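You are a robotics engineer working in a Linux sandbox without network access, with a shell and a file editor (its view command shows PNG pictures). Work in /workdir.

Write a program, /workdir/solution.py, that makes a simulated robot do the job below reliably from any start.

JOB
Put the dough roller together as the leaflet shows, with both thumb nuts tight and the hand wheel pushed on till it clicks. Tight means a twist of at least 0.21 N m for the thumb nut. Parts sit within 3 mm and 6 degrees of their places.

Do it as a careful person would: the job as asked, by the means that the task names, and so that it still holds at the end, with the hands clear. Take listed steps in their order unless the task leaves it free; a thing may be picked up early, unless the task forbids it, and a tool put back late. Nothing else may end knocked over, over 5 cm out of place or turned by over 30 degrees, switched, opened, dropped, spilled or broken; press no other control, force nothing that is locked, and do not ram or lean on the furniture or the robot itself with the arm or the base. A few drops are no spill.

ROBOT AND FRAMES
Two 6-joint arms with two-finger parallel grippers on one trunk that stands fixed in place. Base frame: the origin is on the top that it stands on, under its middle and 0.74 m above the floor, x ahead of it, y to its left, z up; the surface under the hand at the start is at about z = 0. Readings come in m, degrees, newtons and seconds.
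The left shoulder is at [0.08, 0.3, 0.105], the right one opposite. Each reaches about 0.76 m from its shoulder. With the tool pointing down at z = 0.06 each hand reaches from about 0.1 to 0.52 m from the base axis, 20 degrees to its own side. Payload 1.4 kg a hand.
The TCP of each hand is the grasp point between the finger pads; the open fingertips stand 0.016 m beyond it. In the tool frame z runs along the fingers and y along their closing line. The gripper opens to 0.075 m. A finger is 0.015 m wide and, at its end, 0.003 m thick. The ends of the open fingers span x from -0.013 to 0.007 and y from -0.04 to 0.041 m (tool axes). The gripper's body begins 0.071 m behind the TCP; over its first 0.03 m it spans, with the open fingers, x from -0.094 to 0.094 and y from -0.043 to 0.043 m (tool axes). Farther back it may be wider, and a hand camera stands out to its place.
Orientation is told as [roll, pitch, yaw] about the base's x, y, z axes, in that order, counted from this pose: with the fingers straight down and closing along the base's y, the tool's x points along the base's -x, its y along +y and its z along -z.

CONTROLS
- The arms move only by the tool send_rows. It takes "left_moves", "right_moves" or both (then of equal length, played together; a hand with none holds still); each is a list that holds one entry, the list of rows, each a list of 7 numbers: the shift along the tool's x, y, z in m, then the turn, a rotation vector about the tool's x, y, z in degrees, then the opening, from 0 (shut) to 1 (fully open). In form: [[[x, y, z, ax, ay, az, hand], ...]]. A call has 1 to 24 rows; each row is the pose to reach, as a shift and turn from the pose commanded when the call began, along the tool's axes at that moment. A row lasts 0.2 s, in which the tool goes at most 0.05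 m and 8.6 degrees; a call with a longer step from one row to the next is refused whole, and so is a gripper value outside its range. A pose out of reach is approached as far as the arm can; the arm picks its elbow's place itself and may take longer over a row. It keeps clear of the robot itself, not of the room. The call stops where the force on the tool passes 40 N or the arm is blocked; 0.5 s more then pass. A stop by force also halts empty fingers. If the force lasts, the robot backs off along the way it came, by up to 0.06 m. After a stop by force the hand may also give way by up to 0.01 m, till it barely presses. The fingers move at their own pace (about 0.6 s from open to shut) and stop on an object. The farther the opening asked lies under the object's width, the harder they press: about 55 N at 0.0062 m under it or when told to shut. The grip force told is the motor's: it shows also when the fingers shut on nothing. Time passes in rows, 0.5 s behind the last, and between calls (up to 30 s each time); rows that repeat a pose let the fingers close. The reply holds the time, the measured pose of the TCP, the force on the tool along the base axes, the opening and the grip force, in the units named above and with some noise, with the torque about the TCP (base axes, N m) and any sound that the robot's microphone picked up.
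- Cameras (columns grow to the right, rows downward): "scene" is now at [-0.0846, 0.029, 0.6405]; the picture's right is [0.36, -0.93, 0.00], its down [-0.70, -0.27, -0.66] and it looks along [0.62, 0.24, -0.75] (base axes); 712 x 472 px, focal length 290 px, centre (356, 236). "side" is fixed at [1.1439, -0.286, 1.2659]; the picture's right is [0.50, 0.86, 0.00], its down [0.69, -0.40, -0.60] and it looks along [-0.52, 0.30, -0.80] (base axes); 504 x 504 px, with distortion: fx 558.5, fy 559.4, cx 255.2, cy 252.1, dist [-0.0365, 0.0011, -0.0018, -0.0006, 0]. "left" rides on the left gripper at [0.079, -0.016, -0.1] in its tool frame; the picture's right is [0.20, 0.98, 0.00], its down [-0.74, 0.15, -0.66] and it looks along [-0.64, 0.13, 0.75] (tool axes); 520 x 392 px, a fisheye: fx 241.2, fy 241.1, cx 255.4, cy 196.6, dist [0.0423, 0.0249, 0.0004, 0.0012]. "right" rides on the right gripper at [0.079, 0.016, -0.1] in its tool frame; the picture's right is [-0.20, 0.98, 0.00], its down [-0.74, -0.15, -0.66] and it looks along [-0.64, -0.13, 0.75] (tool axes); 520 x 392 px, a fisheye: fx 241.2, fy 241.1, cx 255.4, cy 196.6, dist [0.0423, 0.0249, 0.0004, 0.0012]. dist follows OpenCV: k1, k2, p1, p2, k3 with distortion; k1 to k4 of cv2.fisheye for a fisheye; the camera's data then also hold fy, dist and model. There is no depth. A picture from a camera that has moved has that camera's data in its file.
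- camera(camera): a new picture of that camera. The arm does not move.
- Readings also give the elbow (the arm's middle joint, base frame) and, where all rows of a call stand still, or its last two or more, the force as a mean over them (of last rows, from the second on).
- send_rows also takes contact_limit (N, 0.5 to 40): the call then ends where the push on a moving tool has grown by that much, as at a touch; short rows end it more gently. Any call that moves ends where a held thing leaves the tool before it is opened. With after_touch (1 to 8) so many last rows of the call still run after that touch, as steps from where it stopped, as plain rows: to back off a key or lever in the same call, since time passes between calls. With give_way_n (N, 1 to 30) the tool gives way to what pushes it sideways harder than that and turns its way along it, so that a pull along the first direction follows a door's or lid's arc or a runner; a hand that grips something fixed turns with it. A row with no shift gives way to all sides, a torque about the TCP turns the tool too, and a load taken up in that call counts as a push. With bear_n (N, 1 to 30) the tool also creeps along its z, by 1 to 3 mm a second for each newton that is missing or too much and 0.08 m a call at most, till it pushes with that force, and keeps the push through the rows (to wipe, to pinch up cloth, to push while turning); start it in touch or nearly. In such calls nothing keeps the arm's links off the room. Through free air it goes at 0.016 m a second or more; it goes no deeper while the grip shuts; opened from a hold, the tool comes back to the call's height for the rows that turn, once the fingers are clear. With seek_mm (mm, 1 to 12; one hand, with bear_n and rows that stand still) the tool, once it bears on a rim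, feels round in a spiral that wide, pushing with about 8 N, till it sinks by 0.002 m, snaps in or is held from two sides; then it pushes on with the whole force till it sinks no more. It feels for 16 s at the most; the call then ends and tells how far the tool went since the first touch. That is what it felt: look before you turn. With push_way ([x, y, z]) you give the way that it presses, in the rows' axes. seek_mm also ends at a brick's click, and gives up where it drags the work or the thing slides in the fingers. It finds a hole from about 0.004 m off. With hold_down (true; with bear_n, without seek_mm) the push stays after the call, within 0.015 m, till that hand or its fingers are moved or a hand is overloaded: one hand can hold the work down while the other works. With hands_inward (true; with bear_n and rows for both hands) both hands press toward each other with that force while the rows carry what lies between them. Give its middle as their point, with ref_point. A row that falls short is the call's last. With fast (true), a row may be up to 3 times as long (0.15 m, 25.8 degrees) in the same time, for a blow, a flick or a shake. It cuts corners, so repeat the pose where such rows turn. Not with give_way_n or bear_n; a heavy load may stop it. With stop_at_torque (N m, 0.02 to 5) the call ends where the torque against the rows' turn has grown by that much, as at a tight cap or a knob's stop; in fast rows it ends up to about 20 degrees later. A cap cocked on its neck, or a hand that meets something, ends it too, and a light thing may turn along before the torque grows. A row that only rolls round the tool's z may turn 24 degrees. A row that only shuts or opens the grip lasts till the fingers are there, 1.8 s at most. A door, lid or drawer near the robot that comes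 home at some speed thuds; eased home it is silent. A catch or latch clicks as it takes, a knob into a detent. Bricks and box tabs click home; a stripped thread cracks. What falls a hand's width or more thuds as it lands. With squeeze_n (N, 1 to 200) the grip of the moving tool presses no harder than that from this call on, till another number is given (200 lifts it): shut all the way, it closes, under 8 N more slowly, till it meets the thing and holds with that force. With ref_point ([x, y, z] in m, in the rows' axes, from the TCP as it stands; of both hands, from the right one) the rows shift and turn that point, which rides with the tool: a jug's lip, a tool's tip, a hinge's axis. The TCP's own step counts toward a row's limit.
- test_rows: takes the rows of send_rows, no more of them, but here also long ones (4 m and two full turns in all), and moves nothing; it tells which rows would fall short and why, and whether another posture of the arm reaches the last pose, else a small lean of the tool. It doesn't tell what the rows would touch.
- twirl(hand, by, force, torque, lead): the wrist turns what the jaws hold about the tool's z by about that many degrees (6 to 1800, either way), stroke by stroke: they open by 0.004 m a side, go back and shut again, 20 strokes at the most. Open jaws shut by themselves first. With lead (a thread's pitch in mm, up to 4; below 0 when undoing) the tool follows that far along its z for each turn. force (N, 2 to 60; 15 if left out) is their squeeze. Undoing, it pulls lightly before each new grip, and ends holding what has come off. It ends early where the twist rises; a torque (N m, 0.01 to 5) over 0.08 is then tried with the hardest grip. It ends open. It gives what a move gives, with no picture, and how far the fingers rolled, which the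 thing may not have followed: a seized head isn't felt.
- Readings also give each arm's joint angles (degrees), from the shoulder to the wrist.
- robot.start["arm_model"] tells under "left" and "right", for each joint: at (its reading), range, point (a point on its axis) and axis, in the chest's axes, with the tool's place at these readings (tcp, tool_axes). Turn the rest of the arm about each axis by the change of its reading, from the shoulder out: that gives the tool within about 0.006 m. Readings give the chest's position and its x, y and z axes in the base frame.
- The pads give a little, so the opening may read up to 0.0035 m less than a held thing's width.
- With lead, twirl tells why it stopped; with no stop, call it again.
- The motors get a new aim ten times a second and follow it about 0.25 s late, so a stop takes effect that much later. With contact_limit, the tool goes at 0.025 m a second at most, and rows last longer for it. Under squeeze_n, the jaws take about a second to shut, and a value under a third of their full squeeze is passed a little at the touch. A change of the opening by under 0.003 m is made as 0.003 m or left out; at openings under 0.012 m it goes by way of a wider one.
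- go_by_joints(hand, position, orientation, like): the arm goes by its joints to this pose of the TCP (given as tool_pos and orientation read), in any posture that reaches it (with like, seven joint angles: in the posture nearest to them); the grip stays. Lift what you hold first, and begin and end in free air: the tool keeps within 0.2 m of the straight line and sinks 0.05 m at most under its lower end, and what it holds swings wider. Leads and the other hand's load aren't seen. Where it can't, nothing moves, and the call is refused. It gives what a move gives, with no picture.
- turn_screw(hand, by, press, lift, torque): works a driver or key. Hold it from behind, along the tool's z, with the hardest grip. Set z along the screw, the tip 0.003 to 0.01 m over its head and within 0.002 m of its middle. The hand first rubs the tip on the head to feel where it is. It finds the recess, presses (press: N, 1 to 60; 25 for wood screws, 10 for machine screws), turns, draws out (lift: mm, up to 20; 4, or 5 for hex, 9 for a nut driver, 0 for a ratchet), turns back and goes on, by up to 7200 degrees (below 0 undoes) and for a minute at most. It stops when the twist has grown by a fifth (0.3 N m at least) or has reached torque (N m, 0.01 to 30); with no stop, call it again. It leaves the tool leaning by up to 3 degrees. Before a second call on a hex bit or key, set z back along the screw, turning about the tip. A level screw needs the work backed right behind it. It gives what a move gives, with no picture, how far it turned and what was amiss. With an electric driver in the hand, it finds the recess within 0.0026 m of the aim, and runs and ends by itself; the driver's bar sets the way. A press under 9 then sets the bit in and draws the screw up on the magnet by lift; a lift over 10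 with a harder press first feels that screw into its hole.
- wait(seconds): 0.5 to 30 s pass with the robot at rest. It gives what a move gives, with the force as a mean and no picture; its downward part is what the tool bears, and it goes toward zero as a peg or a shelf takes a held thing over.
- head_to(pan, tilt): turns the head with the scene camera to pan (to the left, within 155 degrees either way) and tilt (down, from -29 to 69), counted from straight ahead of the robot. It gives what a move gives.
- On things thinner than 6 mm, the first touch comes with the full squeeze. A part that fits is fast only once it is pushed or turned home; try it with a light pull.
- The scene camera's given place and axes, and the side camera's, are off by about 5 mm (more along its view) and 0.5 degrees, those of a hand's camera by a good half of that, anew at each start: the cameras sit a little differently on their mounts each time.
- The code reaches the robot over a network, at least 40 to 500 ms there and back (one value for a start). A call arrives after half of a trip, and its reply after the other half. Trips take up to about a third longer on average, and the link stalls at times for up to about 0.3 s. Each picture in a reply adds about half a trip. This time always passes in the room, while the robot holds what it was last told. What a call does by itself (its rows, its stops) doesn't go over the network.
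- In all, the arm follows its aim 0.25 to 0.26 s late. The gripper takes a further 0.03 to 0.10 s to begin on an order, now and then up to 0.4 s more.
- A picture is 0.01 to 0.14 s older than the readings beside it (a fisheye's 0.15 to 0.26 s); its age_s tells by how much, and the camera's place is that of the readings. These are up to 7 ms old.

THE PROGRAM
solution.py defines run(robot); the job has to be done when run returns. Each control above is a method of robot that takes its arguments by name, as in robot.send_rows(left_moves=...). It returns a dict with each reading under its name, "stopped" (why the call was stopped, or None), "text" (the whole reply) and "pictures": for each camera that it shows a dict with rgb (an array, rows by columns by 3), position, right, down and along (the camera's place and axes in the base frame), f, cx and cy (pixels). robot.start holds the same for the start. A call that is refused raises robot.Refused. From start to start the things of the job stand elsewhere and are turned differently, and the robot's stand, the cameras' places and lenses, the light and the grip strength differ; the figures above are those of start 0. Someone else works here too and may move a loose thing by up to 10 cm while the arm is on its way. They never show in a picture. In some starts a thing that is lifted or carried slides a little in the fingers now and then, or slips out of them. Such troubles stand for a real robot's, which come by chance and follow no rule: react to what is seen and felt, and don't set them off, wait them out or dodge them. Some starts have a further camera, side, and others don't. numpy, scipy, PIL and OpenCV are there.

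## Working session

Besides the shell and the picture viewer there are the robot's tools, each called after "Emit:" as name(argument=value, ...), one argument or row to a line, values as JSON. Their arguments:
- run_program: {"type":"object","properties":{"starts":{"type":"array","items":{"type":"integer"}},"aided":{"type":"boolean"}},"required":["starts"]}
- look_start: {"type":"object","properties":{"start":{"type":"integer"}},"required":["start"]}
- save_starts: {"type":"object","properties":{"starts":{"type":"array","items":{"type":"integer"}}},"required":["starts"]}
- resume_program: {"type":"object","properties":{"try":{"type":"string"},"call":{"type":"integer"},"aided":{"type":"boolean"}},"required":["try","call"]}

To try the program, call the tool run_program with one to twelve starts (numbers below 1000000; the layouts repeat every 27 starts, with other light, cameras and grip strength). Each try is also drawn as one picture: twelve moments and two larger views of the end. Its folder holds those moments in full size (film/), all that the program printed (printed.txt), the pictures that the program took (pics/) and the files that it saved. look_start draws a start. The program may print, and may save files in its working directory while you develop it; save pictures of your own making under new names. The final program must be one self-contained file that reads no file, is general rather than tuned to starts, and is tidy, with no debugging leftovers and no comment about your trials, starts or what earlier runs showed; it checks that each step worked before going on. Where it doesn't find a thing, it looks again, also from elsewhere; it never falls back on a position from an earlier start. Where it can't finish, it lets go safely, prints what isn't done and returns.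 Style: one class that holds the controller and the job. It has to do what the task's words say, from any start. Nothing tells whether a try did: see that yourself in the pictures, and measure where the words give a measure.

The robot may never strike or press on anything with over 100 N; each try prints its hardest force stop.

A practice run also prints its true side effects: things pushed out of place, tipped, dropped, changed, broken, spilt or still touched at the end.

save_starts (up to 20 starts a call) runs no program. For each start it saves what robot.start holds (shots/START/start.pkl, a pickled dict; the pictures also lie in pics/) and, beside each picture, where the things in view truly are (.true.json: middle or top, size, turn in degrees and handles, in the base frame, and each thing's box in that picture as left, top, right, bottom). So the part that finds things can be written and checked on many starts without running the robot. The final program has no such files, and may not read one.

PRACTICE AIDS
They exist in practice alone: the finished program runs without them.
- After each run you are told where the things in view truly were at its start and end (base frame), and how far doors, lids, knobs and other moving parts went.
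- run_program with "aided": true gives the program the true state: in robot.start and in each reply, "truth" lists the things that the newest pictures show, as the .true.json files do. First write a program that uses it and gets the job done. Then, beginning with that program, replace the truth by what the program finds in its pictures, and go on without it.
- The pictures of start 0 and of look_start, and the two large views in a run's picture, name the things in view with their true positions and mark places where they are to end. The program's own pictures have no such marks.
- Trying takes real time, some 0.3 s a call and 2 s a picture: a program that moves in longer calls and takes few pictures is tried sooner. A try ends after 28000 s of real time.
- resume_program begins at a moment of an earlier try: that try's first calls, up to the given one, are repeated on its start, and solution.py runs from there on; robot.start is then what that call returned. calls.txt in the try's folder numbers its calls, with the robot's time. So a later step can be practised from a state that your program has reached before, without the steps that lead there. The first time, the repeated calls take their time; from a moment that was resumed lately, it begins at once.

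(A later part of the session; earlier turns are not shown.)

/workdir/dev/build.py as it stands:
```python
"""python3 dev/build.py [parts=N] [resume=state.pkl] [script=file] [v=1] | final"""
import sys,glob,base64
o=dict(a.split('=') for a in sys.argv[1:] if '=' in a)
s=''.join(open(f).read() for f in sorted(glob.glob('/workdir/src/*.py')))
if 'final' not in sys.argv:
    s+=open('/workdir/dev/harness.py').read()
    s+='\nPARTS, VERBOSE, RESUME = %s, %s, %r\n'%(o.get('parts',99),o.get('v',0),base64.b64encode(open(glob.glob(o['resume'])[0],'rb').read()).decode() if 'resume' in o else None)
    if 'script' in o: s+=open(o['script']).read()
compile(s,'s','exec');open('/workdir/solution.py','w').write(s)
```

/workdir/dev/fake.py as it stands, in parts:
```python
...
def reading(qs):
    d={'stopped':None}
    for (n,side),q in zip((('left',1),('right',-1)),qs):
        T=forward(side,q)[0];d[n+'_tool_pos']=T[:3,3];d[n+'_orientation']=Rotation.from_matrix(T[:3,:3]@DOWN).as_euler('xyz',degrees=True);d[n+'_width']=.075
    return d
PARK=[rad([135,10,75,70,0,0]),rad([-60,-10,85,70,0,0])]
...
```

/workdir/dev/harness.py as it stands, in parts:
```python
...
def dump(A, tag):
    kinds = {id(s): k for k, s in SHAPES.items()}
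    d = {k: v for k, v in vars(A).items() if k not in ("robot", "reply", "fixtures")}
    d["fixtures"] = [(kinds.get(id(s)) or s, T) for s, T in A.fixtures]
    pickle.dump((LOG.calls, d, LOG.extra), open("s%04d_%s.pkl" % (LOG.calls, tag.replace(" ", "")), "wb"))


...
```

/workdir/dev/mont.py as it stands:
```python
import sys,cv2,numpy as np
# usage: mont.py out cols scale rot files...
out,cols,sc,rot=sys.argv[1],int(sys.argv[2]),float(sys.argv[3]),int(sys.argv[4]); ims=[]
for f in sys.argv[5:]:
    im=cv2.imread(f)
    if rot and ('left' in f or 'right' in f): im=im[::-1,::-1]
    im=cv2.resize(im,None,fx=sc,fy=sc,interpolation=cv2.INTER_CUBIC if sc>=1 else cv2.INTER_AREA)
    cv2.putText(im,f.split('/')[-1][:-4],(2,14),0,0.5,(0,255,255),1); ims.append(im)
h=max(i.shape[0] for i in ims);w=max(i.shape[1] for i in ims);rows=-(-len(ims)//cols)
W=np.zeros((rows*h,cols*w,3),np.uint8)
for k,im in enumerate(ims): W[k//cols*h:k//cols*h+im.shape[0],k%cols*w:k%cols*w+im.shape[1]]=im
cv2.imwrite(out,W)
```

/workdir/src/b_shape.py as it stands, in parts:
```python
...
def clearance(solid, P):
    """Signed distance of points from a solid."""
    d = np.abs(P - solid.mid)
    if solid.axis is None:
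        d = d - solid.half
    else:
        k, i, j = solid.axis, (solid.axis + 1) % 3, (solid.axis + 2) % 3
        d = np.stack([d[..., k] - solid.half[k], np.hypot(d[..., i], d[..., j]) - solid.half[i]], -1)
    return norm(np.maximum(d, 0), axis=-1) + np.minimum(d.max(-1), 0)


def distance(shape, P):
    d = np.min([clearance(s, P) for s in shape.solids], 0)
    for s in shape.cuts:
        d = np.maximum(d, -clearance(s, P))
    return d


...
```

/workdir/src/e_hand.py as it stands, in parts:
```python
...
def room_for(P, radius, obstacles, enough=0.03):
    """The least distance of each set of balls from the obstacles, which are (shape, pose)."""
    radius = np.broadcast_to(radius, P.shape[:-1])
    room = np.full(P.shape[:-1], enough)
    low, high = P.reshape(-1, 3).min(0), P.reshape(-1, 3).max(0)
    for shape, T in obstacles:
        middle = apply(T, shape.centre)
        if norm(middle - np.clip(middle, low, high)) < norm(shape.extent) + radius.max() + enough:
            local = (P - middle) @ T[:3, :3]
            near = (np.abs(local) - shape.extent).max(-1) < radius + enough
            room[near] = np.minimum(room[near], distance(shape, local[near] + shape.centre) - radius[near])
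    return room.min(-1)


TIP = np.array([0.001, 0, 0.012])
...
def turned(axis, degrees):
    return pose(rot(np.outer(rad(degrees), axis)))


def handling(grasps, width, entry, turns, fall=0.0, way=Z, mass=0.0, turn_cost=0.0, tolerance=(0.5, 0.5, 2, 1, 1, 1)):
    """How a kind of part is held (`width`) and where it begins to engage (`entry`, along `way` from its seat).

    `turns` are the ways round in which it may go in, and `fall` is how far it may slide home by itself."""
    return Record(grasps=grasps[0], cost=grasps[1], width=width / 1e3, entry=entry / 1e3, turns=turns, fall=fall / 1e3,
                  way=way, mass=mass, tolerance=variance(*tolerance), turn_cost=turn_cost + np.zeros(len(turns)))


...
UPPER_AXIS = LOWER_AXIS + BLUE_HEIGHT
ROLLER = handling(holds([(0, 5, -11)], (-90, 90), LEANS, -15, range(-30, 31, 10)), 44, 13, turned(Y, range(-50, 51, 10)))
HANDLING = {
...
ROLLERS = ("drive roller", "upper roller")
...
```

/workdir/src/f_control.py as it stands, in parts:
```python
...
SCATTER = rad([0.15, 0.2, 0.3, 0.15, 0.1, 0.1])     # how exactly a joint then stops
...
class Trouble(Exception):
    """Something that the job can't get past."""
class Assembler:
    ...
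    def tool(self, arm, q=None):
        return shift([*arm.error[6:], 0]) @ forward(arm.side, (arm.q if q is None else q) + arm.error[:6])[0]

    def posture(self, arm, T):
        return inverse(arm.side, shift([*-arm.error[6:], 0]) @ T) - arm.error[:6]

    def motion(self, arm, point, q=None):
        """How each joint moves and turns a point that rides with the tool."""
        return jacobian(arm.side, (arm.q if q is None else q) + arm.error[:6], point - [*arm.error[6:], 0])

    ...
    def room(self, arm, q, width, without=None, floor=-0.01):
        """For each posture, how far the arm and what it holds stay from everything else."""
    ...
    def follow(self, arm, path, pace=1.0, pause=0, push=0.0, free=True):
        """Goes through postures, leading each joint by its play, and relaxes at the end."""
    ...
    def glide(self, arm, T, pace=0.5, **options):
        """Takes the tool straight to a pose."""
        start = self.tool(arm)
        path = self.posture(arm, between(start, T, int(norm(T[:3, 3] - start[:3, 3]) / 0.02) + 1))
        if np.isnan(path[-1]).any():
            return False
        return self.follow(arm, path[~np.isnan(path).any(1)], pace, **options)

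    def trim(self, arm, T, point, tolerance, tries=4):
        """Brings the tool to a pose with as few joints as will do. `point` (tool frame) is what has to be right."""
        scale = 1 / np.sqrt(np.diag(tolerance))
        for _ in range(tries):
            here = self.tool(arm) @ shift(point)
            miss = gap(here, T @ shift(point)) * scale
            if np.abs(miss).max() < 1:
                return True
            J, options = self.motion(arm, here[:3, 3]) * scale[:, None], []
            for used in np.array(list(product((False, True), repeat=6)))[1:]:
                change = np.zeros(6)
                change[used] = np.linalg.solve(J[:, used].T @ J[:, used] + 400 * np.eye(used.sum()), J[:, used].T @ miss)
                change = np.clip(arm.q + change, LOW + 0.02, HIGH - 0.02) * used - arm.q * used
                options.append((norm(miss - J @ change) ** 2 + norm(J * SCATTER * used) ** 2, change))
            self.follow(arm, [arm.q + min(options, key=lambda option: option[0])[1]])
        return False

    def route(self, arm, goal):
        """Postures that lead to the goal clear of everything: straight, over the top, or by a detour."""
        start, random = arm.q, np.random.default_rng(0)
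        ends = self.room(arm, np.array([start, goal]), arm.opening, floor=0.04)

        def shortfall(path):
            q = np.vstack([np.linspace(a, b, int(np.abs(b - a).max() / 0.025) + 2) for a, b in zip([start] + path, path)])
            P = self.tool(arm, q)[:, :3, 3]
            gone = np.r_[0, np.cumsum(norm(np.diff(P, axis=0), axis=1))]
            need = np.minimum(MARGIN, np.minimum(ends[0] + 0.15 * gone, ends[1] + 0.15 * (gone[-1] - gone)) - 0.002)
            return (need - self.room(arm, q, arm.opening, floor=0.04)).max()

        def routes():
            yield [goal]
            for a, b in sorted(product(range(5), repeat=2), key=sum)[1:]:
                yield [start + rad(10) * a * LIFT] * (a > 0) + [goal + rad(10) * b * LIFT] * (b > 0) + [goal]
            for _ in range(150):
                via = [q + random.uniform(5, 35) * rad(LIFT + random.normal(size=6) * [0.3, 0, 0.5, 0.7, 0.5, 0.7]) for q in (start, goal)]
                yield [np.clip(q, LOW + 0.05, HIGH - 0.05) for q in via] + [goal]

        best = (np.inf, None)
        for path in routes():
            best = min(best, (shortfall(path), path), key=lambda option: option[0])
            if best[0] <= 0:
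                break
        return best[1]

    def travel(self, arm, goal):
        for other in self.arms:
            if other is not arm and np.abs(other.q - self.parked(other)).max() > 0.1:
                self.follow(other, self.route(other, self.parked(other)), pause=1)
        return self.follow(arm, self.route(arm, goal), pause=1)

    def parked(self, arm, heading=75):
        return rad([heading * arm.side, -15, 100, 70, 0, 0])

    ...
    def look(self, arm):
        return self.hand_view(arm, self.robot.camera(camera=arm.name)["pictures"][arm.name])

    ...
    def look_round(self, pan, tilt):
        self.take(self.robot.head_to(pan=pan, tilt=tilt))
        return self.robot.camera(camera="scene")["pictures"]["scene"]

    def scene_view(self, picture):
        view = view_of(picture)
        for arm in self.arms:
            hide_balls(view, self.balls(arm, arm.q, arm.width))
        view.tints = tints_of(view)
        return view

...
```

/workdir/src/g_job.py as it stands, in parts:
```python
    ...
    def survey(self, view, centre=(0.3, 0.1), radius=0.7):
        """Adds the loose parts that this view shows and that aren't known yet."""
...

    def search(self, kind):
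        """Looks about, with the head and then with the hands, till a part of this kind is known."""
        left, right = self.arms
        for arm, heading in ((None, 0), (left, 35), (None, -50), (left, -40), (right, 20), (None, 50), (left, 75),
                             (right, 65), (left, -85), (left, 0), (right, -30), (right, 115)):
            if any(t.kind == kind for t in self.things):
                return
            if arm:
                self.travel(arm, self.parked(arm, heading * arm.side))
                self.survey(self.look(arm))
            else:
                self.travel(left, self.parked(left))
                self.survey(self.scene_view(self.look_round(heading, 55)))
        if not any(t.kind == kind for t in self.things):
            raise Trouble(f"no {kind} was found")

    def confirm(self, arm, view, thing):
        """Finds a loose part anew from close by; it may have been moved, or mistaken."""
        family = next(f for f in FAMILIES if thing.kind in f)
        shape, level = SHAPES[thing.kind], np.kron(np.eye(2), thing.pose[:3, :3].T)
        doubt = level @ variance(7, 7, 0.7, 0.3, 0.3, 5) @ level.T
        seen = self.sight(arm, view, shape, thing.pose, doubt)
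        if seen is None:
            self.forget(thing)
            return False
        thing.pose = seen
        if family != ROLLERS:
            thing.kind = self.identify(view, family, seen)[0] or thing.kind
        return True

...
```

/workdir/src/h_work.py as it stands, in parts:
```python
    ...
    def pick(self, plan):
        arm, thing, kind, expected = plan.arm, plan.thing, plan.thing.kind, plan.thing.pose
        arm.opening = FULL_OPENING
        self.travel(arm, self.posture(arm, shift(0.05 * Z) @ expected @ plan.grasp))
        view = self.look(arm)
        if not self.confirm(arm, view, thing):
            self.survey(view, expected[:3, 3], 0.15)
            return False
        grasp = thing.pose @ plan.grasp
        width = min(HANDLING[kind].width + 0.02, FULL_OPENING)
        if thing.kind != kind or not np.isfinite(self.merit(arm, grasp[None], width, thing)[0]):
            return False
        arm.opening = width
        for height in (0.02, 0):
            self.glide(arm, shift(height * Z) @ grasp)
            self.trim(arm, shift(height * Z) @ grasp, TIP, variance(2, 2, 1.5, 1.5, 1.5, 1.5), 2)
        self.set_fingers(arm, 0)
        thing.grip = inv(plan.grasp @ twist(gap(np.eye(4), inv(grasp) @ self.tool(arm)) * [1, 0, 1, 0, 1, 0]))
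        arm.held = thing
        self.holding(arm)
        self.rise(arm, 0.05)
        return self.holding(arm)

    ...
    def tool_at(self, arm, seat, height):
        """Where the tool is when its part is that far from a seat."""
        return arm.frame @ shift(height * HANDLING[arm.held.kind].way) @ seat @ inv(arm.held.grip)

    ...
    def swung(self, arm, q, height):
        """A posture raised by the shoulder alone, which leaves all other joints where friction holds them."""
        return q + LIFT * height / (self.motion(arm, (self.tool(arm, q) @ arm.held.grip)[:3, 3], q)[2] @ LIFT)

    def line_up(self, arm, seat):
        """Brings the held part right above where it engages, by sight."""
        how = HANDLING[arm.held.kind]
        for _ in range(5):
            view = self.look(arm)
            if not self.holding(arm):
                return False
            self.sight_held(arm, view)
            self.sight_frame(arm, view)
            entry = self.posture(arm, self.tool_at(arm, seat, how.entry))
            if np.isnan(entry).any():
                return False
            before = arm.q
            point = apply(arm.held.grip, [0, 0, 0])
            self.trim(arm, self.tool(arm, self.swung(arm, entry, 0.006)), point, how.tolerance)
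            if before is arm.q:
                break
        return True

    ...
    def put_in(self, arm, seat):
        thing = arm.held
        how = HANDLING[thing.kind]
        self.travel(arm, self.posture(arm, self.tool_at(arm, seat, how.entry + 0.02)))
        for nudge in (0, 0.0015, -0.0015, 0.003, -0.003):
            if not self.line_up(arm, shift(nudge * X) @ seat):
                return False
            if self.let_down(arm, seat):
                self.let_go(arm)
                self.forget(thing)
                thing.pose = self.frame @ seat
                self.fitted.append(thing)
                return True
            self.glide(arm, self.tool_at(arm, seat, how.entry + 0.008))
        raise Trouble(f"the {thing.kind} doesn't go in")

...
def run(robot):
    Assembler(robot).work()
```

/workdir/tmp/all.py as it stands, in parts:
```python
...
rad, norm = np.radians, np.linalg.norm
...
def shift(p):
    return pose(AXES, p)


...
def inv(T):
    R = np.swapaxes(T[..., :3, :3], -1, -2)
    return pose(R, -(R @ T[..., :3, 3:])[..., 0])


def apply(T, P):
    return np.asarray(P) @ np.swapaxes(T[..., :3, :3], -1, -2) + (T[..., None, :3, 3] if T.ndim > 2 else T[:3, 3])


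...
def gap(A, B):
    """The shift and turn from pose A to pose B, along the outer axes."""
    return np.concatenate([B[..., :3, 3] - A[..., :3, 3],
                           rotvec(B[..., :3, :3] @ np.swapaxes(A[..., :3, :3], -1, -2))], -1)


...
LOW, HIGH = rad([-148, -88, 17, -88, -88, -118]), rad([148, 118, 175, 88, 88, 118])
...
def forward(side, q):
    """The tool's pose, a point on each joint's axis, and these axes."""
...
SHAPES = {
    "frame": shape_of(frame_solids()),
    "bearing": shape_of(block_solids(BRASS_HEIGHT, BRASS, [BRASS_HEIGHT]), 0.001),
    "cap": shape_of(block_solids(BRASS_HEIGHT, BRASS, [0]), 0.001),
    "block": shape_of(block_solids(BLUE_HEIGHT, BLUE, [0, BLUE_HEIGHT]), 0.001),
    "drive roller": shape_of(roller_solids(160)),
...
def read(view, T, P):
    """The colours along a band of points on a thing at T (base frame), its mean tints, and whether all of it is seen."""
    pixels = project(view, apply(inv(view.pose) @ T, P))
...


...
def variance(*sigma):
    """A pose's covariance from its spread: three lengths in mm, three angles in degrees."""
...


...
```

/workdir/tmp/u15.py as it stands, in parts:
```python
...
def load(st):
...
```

View /workdir/tmp/a.png

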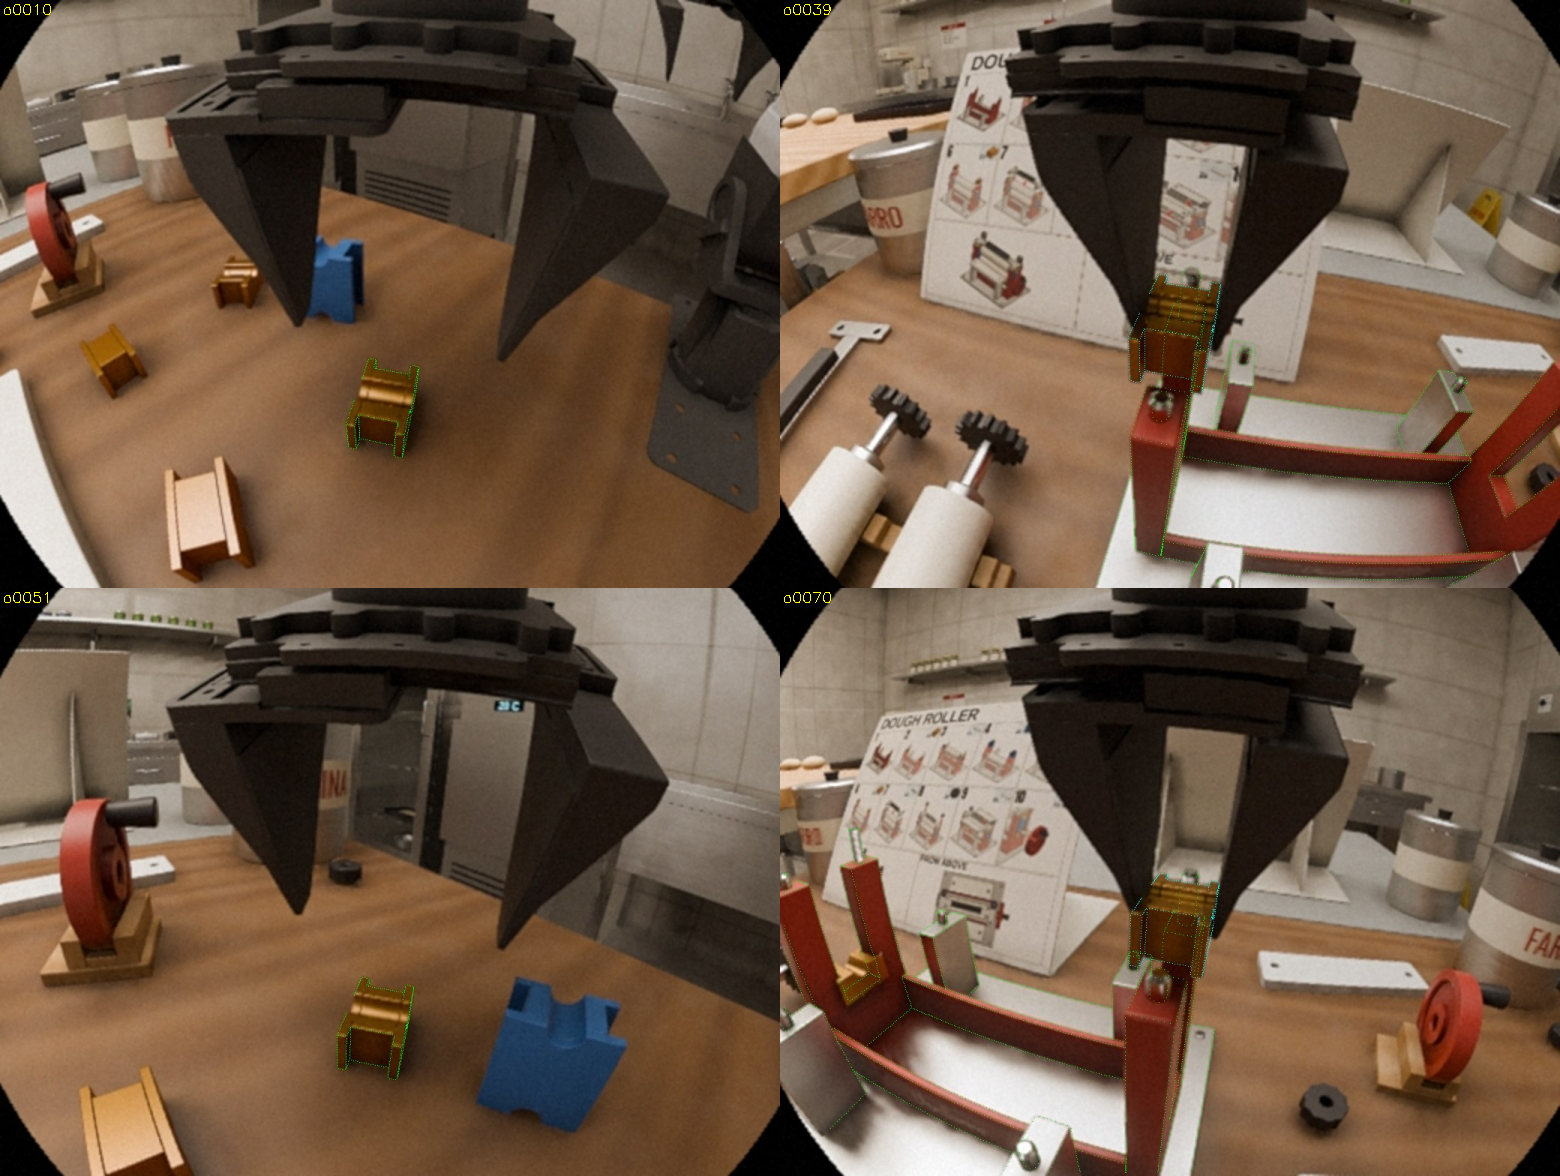

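View /workdir/tmp/b.png

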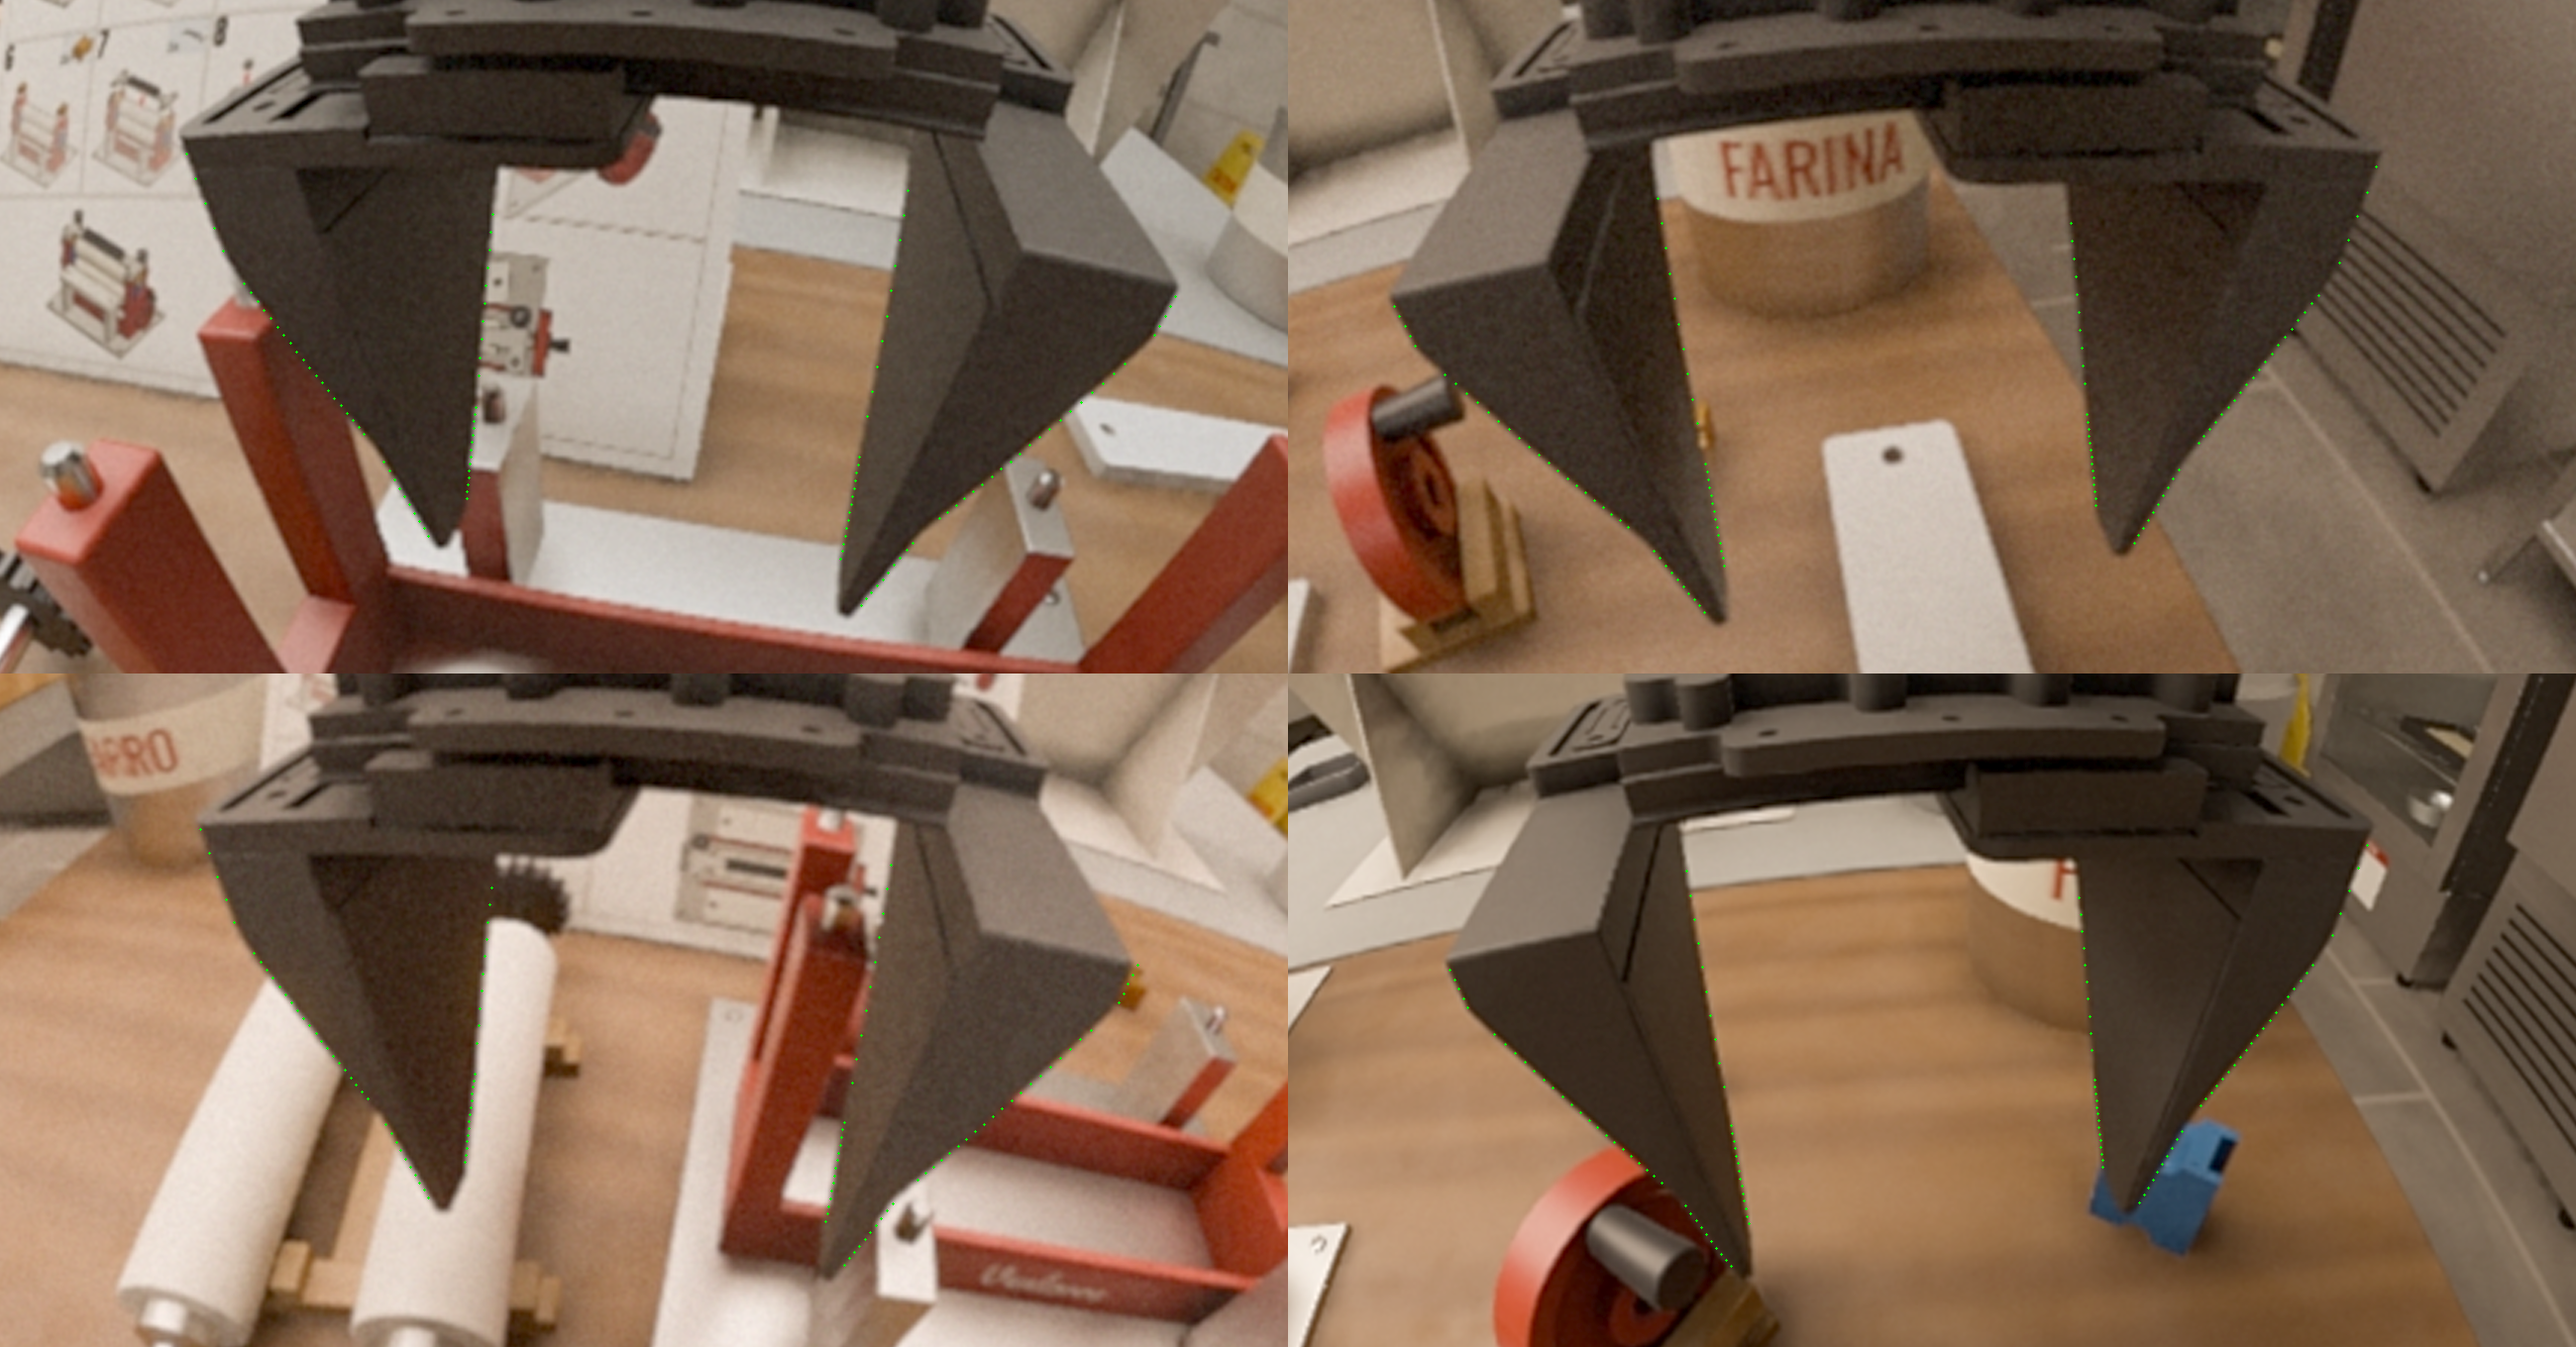

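```bash
cd /workdir; R=runs/012_start0; head -32 $R/calls.txt | tr '\n' ';'; tail -3 $R/calls.txt; python3 dev/mont.py tmp/b.png 3 1 180 $R/pics/102_left.png $R/pics/108_left.png $R/pics/119_left.png $R/pics/131_left.png $R/pics/112_right.png $R/pics/135_right.png
```

```text
1 2.6 s go_by_joints;2 3.8 s go_by_joints;3 10.1 s send_rows;4 14.9 s send_rows;5 16.8 s send_rows;6 18.3 s head_to;7 18.5 s camera;8 31.9 s send_rows;9 35.1 s send_rows;10 35.3 s camera;11 37.7 s send_rows;12 39.6 s send_rows;13 41.6 s send_rows;14 43.5 s send_rows;15 45.0 s send_rows;16 47.6 s send_rows;17 59.8 s send_rows;18 60.9 s send_rows;19 61.1 s camera;20 63.3 s send_rows;21 65.3 s send_rows;22 67.2 s send_rows;23 69.1 s send_rows;24 69.3 s camera;25 71.6 s send_rows;26 73.5 s send_rows;27 75.5 s send_rows;28 77.5 s send_rows;29 77.7 s camera;30 80.0 s send_rows;31 82.0 s send_rows;32 83.9 s send_rows;109 296.8 s send_rows
110 297.8 s go_by_joints
111 298.0 s camera
```

View /workdir/tmp/b.png

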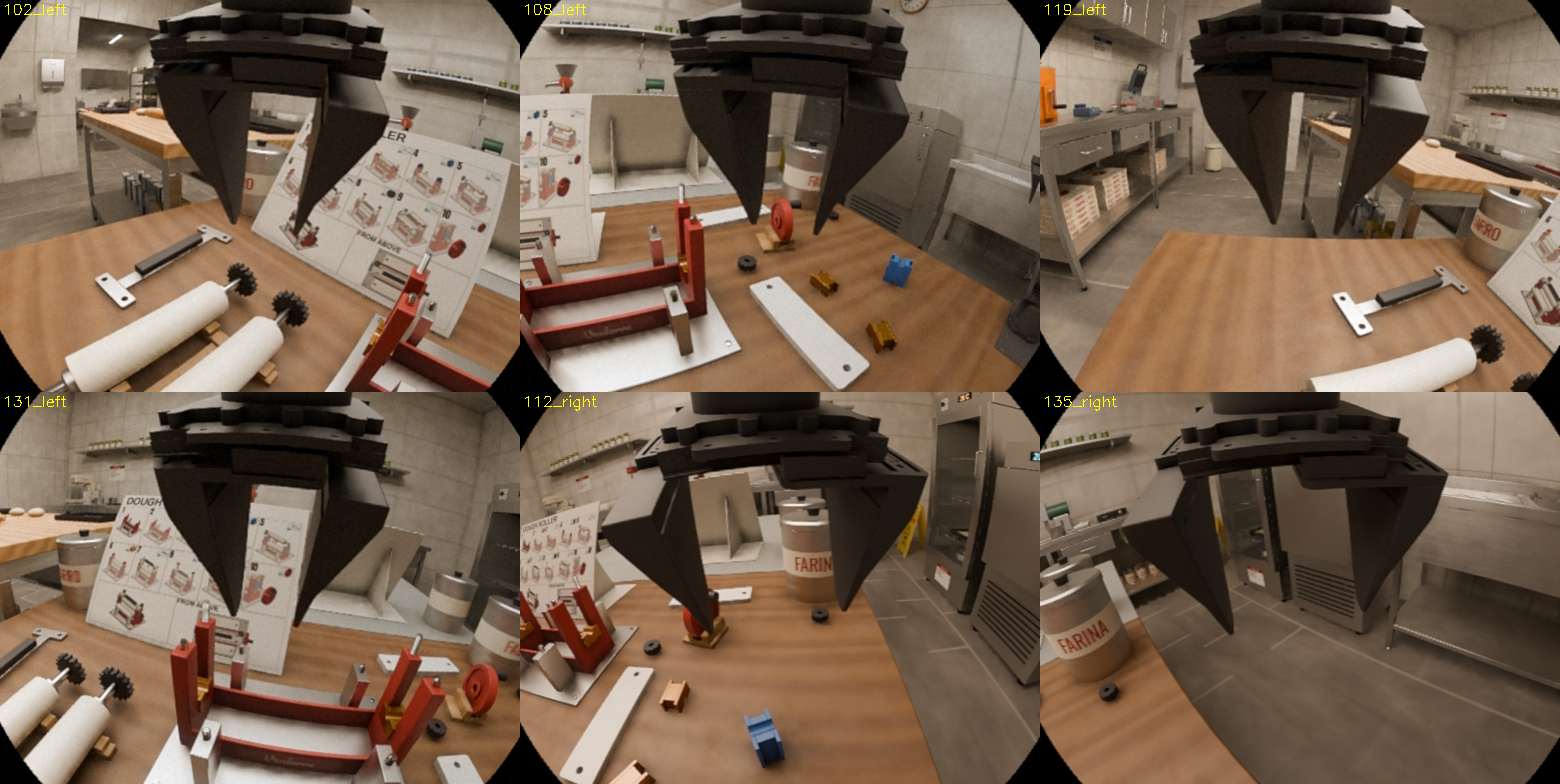

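```bash
cd /workdir; python3 - <<'E'
s=open('/workdir/src/g_job.py').read()
a=s.index('    def search(');b=s.index('    def confirm(')
s=s[:a]+'''    def search(self, kind):
        """Looks about, with the head and then with the hands, till a part of this kind is known."""
        left, right = self.arms
        looks = [(left, 75, 0), (left, -50, 40), (left, 135, -45), (left, -40, None), (right, 20, None), (left, 45, None),
                 (right, 65, None), (left, -85, None), (left, 0, None), (left, 85, None), (right, -10, None)]
        if self.things and kind in ROLLERS + ("bridge",):
            looks.insert(0, looks.pop(1))
        for arm, heading, pan in looks:
            if not any(t.kind == kind for t in self.things):
                self.travel(arm, self.parked(arm, heading * arm.side))
                self.survey(self.look(arm) if pan is None else self.scene_view(self.look_round(pan, 55)))
        if not any(t.kind == kind for t in self.things):
            raise Trouble(f"no {kind} was found")

'''+s[b:]
open('/workdir/src/g_job.py','w').write(s)
s=open('/workdir/src/f_control.py').read()
a=s.index('    def trim(');b=s.index('    def route(')
s=s[:a]+'''    def trim(self, arm, T, point, tolerance, tries=3):
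        """Brings the tool to a pose with as few joints as will do. `point` (tool frame) is what has to be right.

        Friction allows no small steps, so a joint takes a run-up for them. True if the tool had to be moved."""
        scale = 1 / np.sqrt(np.diag(tolerance))
        for done in range(tries):
            here = self.tool(arm) @ shift(point)
            miss = gap(here, T @ shift(point)) * scale
            J, options = self.motion(arm, here[:3, 3]) * scale[:, None], []
            for used in np.array(list(product((False, True), repeat=6))):
                change = np.zeros(6)
                change[used] = np.linalg.solve(J[:, used].T @ J[:, used] + 400 * np.eye(used.sum()), J[:, used].T @ miss)
                change = np.clip(arm.q + change, LOW + 0.02, HIGH - 0.02) * used - arm.q * used
                options.append((norm(miss - J @ change) ** 2 + norm(J * SCATTER * used) ** 2 + 0.5 * used.any(), change))
            change = min(options, key=lambda option: option[0])[1]
            if np.abs(miss).max() < 1 or not change.any():
                return done > 0
            run_up = -np.sign(change) * rad(0.8) * (np.abs(change) < rad(0.7))
            self.follow(arm, [arm.q + run_up] * int(run_up.any()) + [arm.q + change], pause=1)
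        return True

'''+s[b:]
s=s.replace("rad([heading * arm.side, -15, 100, 70, 0, 0])","rad([heading * arm.side, -15, 95, 82, 0, 0])")
s=s.replace('''        for other in self.arms:
            if other is not arm and np.abs(other.q - self.parked(other)).max() > 0.1:
                self.follow(other, self.route(other, self.parked(other)), pause=1)
        return self.follow(arm, self.route(arm, goal), pause=1)''','''        """Goes to a posture, with the other arm out of the way."""
        other = self.arms[arm is self.arms[0]]
        for mover, end in ((other, self.parked(other)), (arm, goal)):
            if np.abs(mover.q - end).max() > 0.04:
                self.follow(mover, self.route(mover, end), pause=1)''')
open('/workdir/src/f_control.py','w').write(s)
s=open('/workdir/src/h_work.py').read()
s=s.replace('''            before = arm.q
            point = apply(arm.held.grip, [0, 0, 0])
            self.trim(arm, self.tool(arm, self.swung(arm, entry, 0.006)), point, how.tolerance)
            if before is arm.q:
                break
''','''            if not self.trim(arm, self.tool(arm, self.swung(arm, entry, 0.006)), arm.held.grip[:3, 3], how.tolerance):
                break
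''').replace("for _ in range(5):\n            view","for _ in range(3):\n            view")
s=s.replace('''        for height in (0.02, 0):
            self.glide(arm, shift(height * Z) @ grasp)
            self.trim(arm, shift(height * Z) @ grasp, TIP, variance(2, 2, 1.5, 1.5, 1.5, 1.5), 2)
''','''        for height, slack in ((0.02, 8), (0, 2)):
            self.glide(arm, shift(height * Z) @ grasp)
            self.trim(arm, shift(height * Z) @ grasp, TIP, variance(2.5, 2.5, slack, 1.5, 1.5, 2), 2)
''')
open('/workdir/src/h_work.py','w').write(s)
s=open('/workdir/src/e_hand.py').read()
s=s.replace("tolerance=(0.5, 0.5, 2, 1, 1, 1)","tolerance=(0.6, 0.6, 2.5, 2, 2, 1.5)")
s=s.replace("turned(Y, range(-50, 51, 10)))","turned(Y, range(-50, 51, 10)),\n                  tolerance=(1, 1, 3, 0.7, 5, 0.6))")
open('/workdir/src/e_hand.py','w').write(s)
E
cat > tmp/u16.py <<'E'
exec(open('dev/fake.py').read())
import cProfile,pstats
def state(f):
    A=Assembler(Record(start=reading(PARK)));n,d,extra=pickle.load(open(glob.glob(f)[0],'rb'))
    d["fixtures"] = [(SHAPES[s] if isinstance(s, str) else s, T) for s, T in d["fixtures"]];vars(A).update(d);return A,extra
E
cat tmp/u16.py | tail -3 >> dev/fake.py; cat > tmp/u16.py <<'E'
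exec(open('dev/fake.py').read())
import cProfile,pstats
A,extra=state('runs/012_start0/s0016*');arm=A.arms[0]
print(forward(1,A.parked(arm))[0][:3,3])
goal=A.posture(arm,A.tool_at(arm,extra[1],.109))
cProfile.run('r=A.route(arm,goal)','/tmp/p');pstats.Stats('/tmp/p').sort_stats('cumtime').print_stats(12);print(np.degrees(r))
print(A.room(arm,np.array([arm.q,goal]),0,floor=.04))
E
python3 tmp/u16.py | cut -c1-150
```

```text
[0.1156 0.5076 0.2195]
Sun Jan  3 13:47:45 2027    /tmp/p

         581571 function calls (581561 primitive calls) in 6.495 seconds

   Ordered by: cumulative time
   List reduced from 128 to 12 due to restriction <12>

   ncalls  tottime  percall  cumtime  percall filename:lineno(function)
        1    0.000    0.000    6.495    6.495 {built-in method builtins.exec}
        1    0.000    0.000    6.495    6.495 <string>:1(<module>)
        1    0.003    0.003    6.495    6.495 /workdir/tmp/all.py:871(route)
      175    0.042    0.000    6.470    0.037 /workdir/tmp/all.py:876(shortfall)
      176    0.076    0.000    6.288    0.036 /workdir/tmp/all.py:770(room)
      176    1.649    0.009    5.795    0.033 /workdir/tmp/all.py:641(room_for)
    28618    3.587    0.000    3.587    0.000 {method 'reduce' of 'numpy.ufunc' objects}
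    15277    0.012    0.000    3.279    0.000 {method 'max' of 'numpy.ndarray' objects}
     2025    0.030    0.000    0.815    0.000 /workdir/tmp/all.py:165(distance)
    10098    0.220    0.000    0.718    0.000 /workdir/tmp/all.py:154(clearance)
      176    0.086    0.000    0.288    0.002 /workdir/tmp/all.py:759(balls)


[[11.9687 -5.2844 74.7789 80.0786 -0.8602  8.8202]
 [11.9687 14.7156 74.7789 80.0786 -0.8602  8.8202]]
[0.0023 0.0082]
```

```bash
cd /workdir; python3 - <<'E'
s=open('/workdir/src/e_hand.py').read()
a=s.index('    radius = np.broadcast_to(radius, P.shape[:-1])');b=s.index('TIP = ')
s=s[:a]+'''    radius, flat = np.broadcast_to(radius, P.shape[:-1]).ravel(), P.reshape(-1, 3).T.copy()
    room = np.full(len(radius), enough)
    for shape, T in obstacles:
        middle, half = apply(T, shape.centre), np.abs(T[:3, :3]) @ shape.extent + enough
        near = np.flatnonzero(flat[2] - radius < middle[2] + half[2])
        for k in (0, 1):
            near = near[np.abs(flat[k, near] - middle[k]) - radius[near] < half[k]]
        if len(near):
            room[near] = np.minimum(room[near], distance(shape, apply(inv(T), flat[:, near].T)) - radius[near])
    return room.reshape(P.shape[:-1]).min(-1)


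'''+s[b:]
open('/workdir/src/e_hand.py','w').write(s)
s=open('/workdir/src/b_shape.py').read()
a=s.index('    d = np.abs(P - solid.mid)');b=s.index('def distance')
s=s[:a]+'''    d = [np.abs(P[..., k] - solid.mid[k]) for k in range(3)]
    if solid.axis is None:
        d = np.array([a - half for a, half in zip(d, solid.half)])
    else:
        k, i, j = solid.axis, (solid.axis + 1) % 3, (solid.axis + 2) % 3
        d = np.array([d[k] - solid.half[k], np.hypot(d[i], d[j]) - solid.half[i]])
    return norm(np.maximum(d, 0), axis=0) + np.minimum(d.max(0), 0)


'''+s[b:]
open('/workdir/src/b_shape.py','w').write(s)
s=open('/workdir/src/f_control.py').read()
s=s.replace('''        for path in routes():
            best = min(best, (shortfall(path), path), key=lambda option: option[0])
            if best[0] <= 0:
                break''','''        for count, path in enumerate(routes()):
            best = min(best, (shortfall(path), path), key=lambda option: option[0])
            if best[0] <= (0.003 if count > 24 else 0):
                break''')
open('/workdir/src/f_control.py','w').write(s)
s=open('/workdir/src/h_work.py').read()
s=s.replace("self.tool_at(arm, seat, how.entry + 0.02)))","self.tool_at(arm, seat, how.entry + 0.03)))")
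open('/workdir/src/h_work.py','w').write(s)
E
sed -i 's/,.109)/,.119)/' tmp/u16.py; python3 tmp/u16.py | cut -c1-150 | grep -v "^$"; python3 tmp/u15.py 1; python3 dev/build.py parts=5 v=1 resume='runs/012_start0/s0075*'
```

```text
[0.1156 0.5076 0.2195]
Sun Jan  3 13:48:05 2027    /tmp/p
         453319 function calls (453309 primitive calls) in 1.153 seconds
   Ordered by: cumulative time
   List reduced from 135 to 12 due to restriction <12>
   ncalls  tottime  percall  cumtime  percall filename:lineno(function)
        1    0.000    0.000    1.153    1.153 {built-in method builtins.exec}
        1    0.000    0.000    1.153    1.153 <string>:1(<module>)
        1    0.002    0.002    1.153    1.153 /workdir/tmp/all.py:871(route)
      175    0.021    0.000    1.131    0.006 /workdir/tmp/all.py:876(shortfall)
      176    0.067    0.000    0.984    0.006 /workdir/tmp/all.py:770(room)
      176    0.197    0.001    0.538    0.003 /workdir/tmp/all.py:641(room_for)
      176    0.070    0.000    0.254    0.001 /workdir/tmp/all.py:759(balls)
      622    0.007    0.000    0.220    0.000 /workdir/tmp/all.py:165(distance)
      527    0.061    0.000    0.210    0.000 /workdir/tmp/all.py:92(forward)
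     4974    0.120    0.000    0.195    0.000 /workdir/tmp/all.py:154(clearance)
      351    0.009    0.000    0.167    0.000 /workdir/tmp/all.py:749(tool)
     3262    0.098    0.000    0.104    0.000 /workdir/tmp/all.py:52(apply)
[[11.9671 -4.6153 71.569  82.6193 -0.8598  8.8187]
 [11.9671 15.3847 71.569  82.6193 -0.8598  8.8187]]
[0.0023 0.0111]
1 2s beari:L-0.7f15 beari:R-0.9f15 drive:L-0.1 block:L-0.4f6 block:R-1.4f0 upper:L-0.0 cap:L-2.6f15 cap:R-0.8f15 bridg:L-1.8f3 nut:L-0.2 nut:L-0.3 plate:L-1.8f3 plate:L-inf(give-1.0 take-inf) wheel:R-1.2
```

Emit:
resume_program(
  try="012_start0",
  call=75,
)

```text
start 0: the program crashed; ended at 179 s after 0 calls; force stops 0; side effects: none; picture: runs/013_start0/film.png
truly, at the start (base frame, m): 
truly, at the end (base frame, m): 
Traceback (most recent call last):
  File "solution.py", line 1448, in run
    script(A, extra)
    ~~~~~~^^^^^^^^^^
  File "solution.py", line 1463, in script
    A.work()
    ~~~~~~^^
  File "solution.py", line 1299, in work
    self.fit_part(kind, seat)
    ~~~~~~~~~~~~~^^^^^^^^^^^^
  File "solution.py", line 1351, in g
    memo = before(self, *a, **k) if before else None
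           ~~~~~~^^^^^^^^^^^^^^^
  File "solution.py", line 1399, in b_part
    dump(A, kind)
    ~~~~^^^^^^^^^
  File "solution.py", line 1367, in dump
    pickle.dump((LOG.calls, d, LOG.extra), open("s%04d_%s.pkl" % (LOG.calls, tag.replace(" ", "")), "wb"))
    ~~~~~~~~~~~^^^^^^^^^^^^^^^^^^^^^^^^^^^^^^^^^^^^^^^^^^^^^^^^^^^^^^^^^^^^^^^^^^^^^^^^^^^^^^^^^^^^^^^^^^^
AttributeError: Can't get local object 'run.<locals>.<lambda>'
Traceback (most recent call last):
  File "solution.py", line 1456, in run
    dump(A, "end")
    ~~~~^^^^^^^^^^
  File "solution.py", line 1367, in dump
    pickle.dump((LOG.calls, d, LOG.extra), open("s%04d_%s.pkl" % (LOG.calls, tag.replace(" ", "")), "wb"))
    ~~~~~~~~~~~^^^^^^^^^^^^^^^^^^^^^^^^^^^^^^^^^^^^^^^^^^^^^^^^^^^^^^^^^^^^^^^^^^^^^^^^^^^^^^^^^^^^^^^^^^^
AttributeError: Can't get local object 'run.<locals>.<lambda>'
```

```bash
cd /workdir; sed -i 's/if k not in ("robot", "reply", "fixtures")/if k not in ("robot", "reply", "fixtures", "get_ready")/' dev/harness.py; python3 dev/build.py parts=5 v=1 resume='runs/012_start0/s0075*'
```

```text
(no output)
```

Emit:
resume_program(
  try="012_start0",
  call=75,
)

```text
start 0: the program ran to its end; ended at 281 s after 35 calls; force stops 0; side effects: none; picture: runs/014_start0/film.png
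truly, at the start (base frame, m): 
truly, at the end (base frame, m): 
, ('plate', 302, 31), ('plate', 630, 4), ('block', 152, 196), ('block', 306, -183), ('cap', 232, -50), ('cap', 357, -49), ('nut', 563, -244), ('nut', 455, 47), ('upper roller', 229, 552), ('bridge', 325, 708)]
 103   route left 1 to [  0. -15.  95.  82.   0.   0.]
 104   follow left 1 moved [84.88  0.41 -0.75 -0.87  1.22 -1.07] miss [ 0.94  0.74 -1.4  -0.44  0.99 -0.25] F [4. 1. 4.] w 32.1
 105   known [('wheel', 506, -45), ('plate', 302, 31), ('plate', 630, 4), ('block', 152, 196), ('block', 306, -183), ('cap', 232, -50), ('cap', 357, -49), ('nut', 563, -244), ('nut', 455, 47), ('upper roller', 229, 552), ('bridge', 325, 708)]
 105   route left 1 to [ 85. -15.  95.  82.   0.   0.]
 106   follow left 1 moved [84.06 -0.74  1.4   0.44 -0.99  0.25] miss [ 0.49 -0.82  1.58  0.83  0.08  0.75] F [-2. -3. -7.] w 32.1
 107   known [('wheel', 506, -45), ('plate', 302, 31), ('plate', 630, 4), ('block', 152, 196), ('block', 306, -183), ('cap', 232, -50), ('cap', 357, -49), ('nut', 563, -244), ('nut', 455, 47), ('upper roller', 229, 552), ('bridge', 325, 708)]
 107   route left 1 to [ 75. -15.  95.  82.   0.   0.]
 108   follow left 1 moved [-10.49   0.82  -1.58  -0.83  -0.08  -0.75] miss [-0.06 -0.06  0.56 -0.5  -0.08 -0.06] F [ 2.  0. -1.] w 32.1
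 108   route right 1 to [-10. -15.  95.  82.   0.   0.]
 109   follow right 1 moved [65.7  -0.53  1.19  0.35  0.6   0.57] miss [-0.05  0.15  0.    0.55  0.89  0.04] F [ 0.  1. -1.] w 75.0
 110   known [('wheel', 506, -45), ('plate', 302, 31), ('plate', 630, 4), ('block', 152, 196), ('block', 306, -183), ('cap', 232, -50), ('cap', 357, -49), ('nut', 563, -244), ('nut', 455, 47), ('upper roller', 229, 552), ('bridge', 325, 708)]
Traceback (most recent call last):
  File "solution.py", line 1448, in run
    script(A, extra)
    ~~~~~~^^^^^^^^^^
  File "solution.py", line 1463, in script
    A.work()
    ~~~~~~^^
  File "solution.py", line 1299, in work
    self.fit_part(kind, seat)
    ~~~~~~~~~~~~~^^^^^^^^^^^^
  File "solution.py", line 1354, in g
    out = f(self, *a, **k)
  File "solution.py", line 1281, in fit_part
    self.search(kind)
    ~~~~~~~~~~~^^^^^^
  File "solution.py", line 1053, in search
    raise Trouble(f"no {kind} was found")
<run_path>.Trouble: no drive roller was found
 110 lead [array([[-0.61, -1.  , -1.27, -1.29, -1.11, -0.56],
       [ 0.36,  0.76,  0.66,  1.42,  0.97,  0.65]]), array([[-0.42, -0.9 , -1.15, -1.07, -0.7 , -0.6 ],
       [ 0.42,  0.96,  0.76,  1.28,  0.9 ,  0.8 ]])] clock 280.5 real 182
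```

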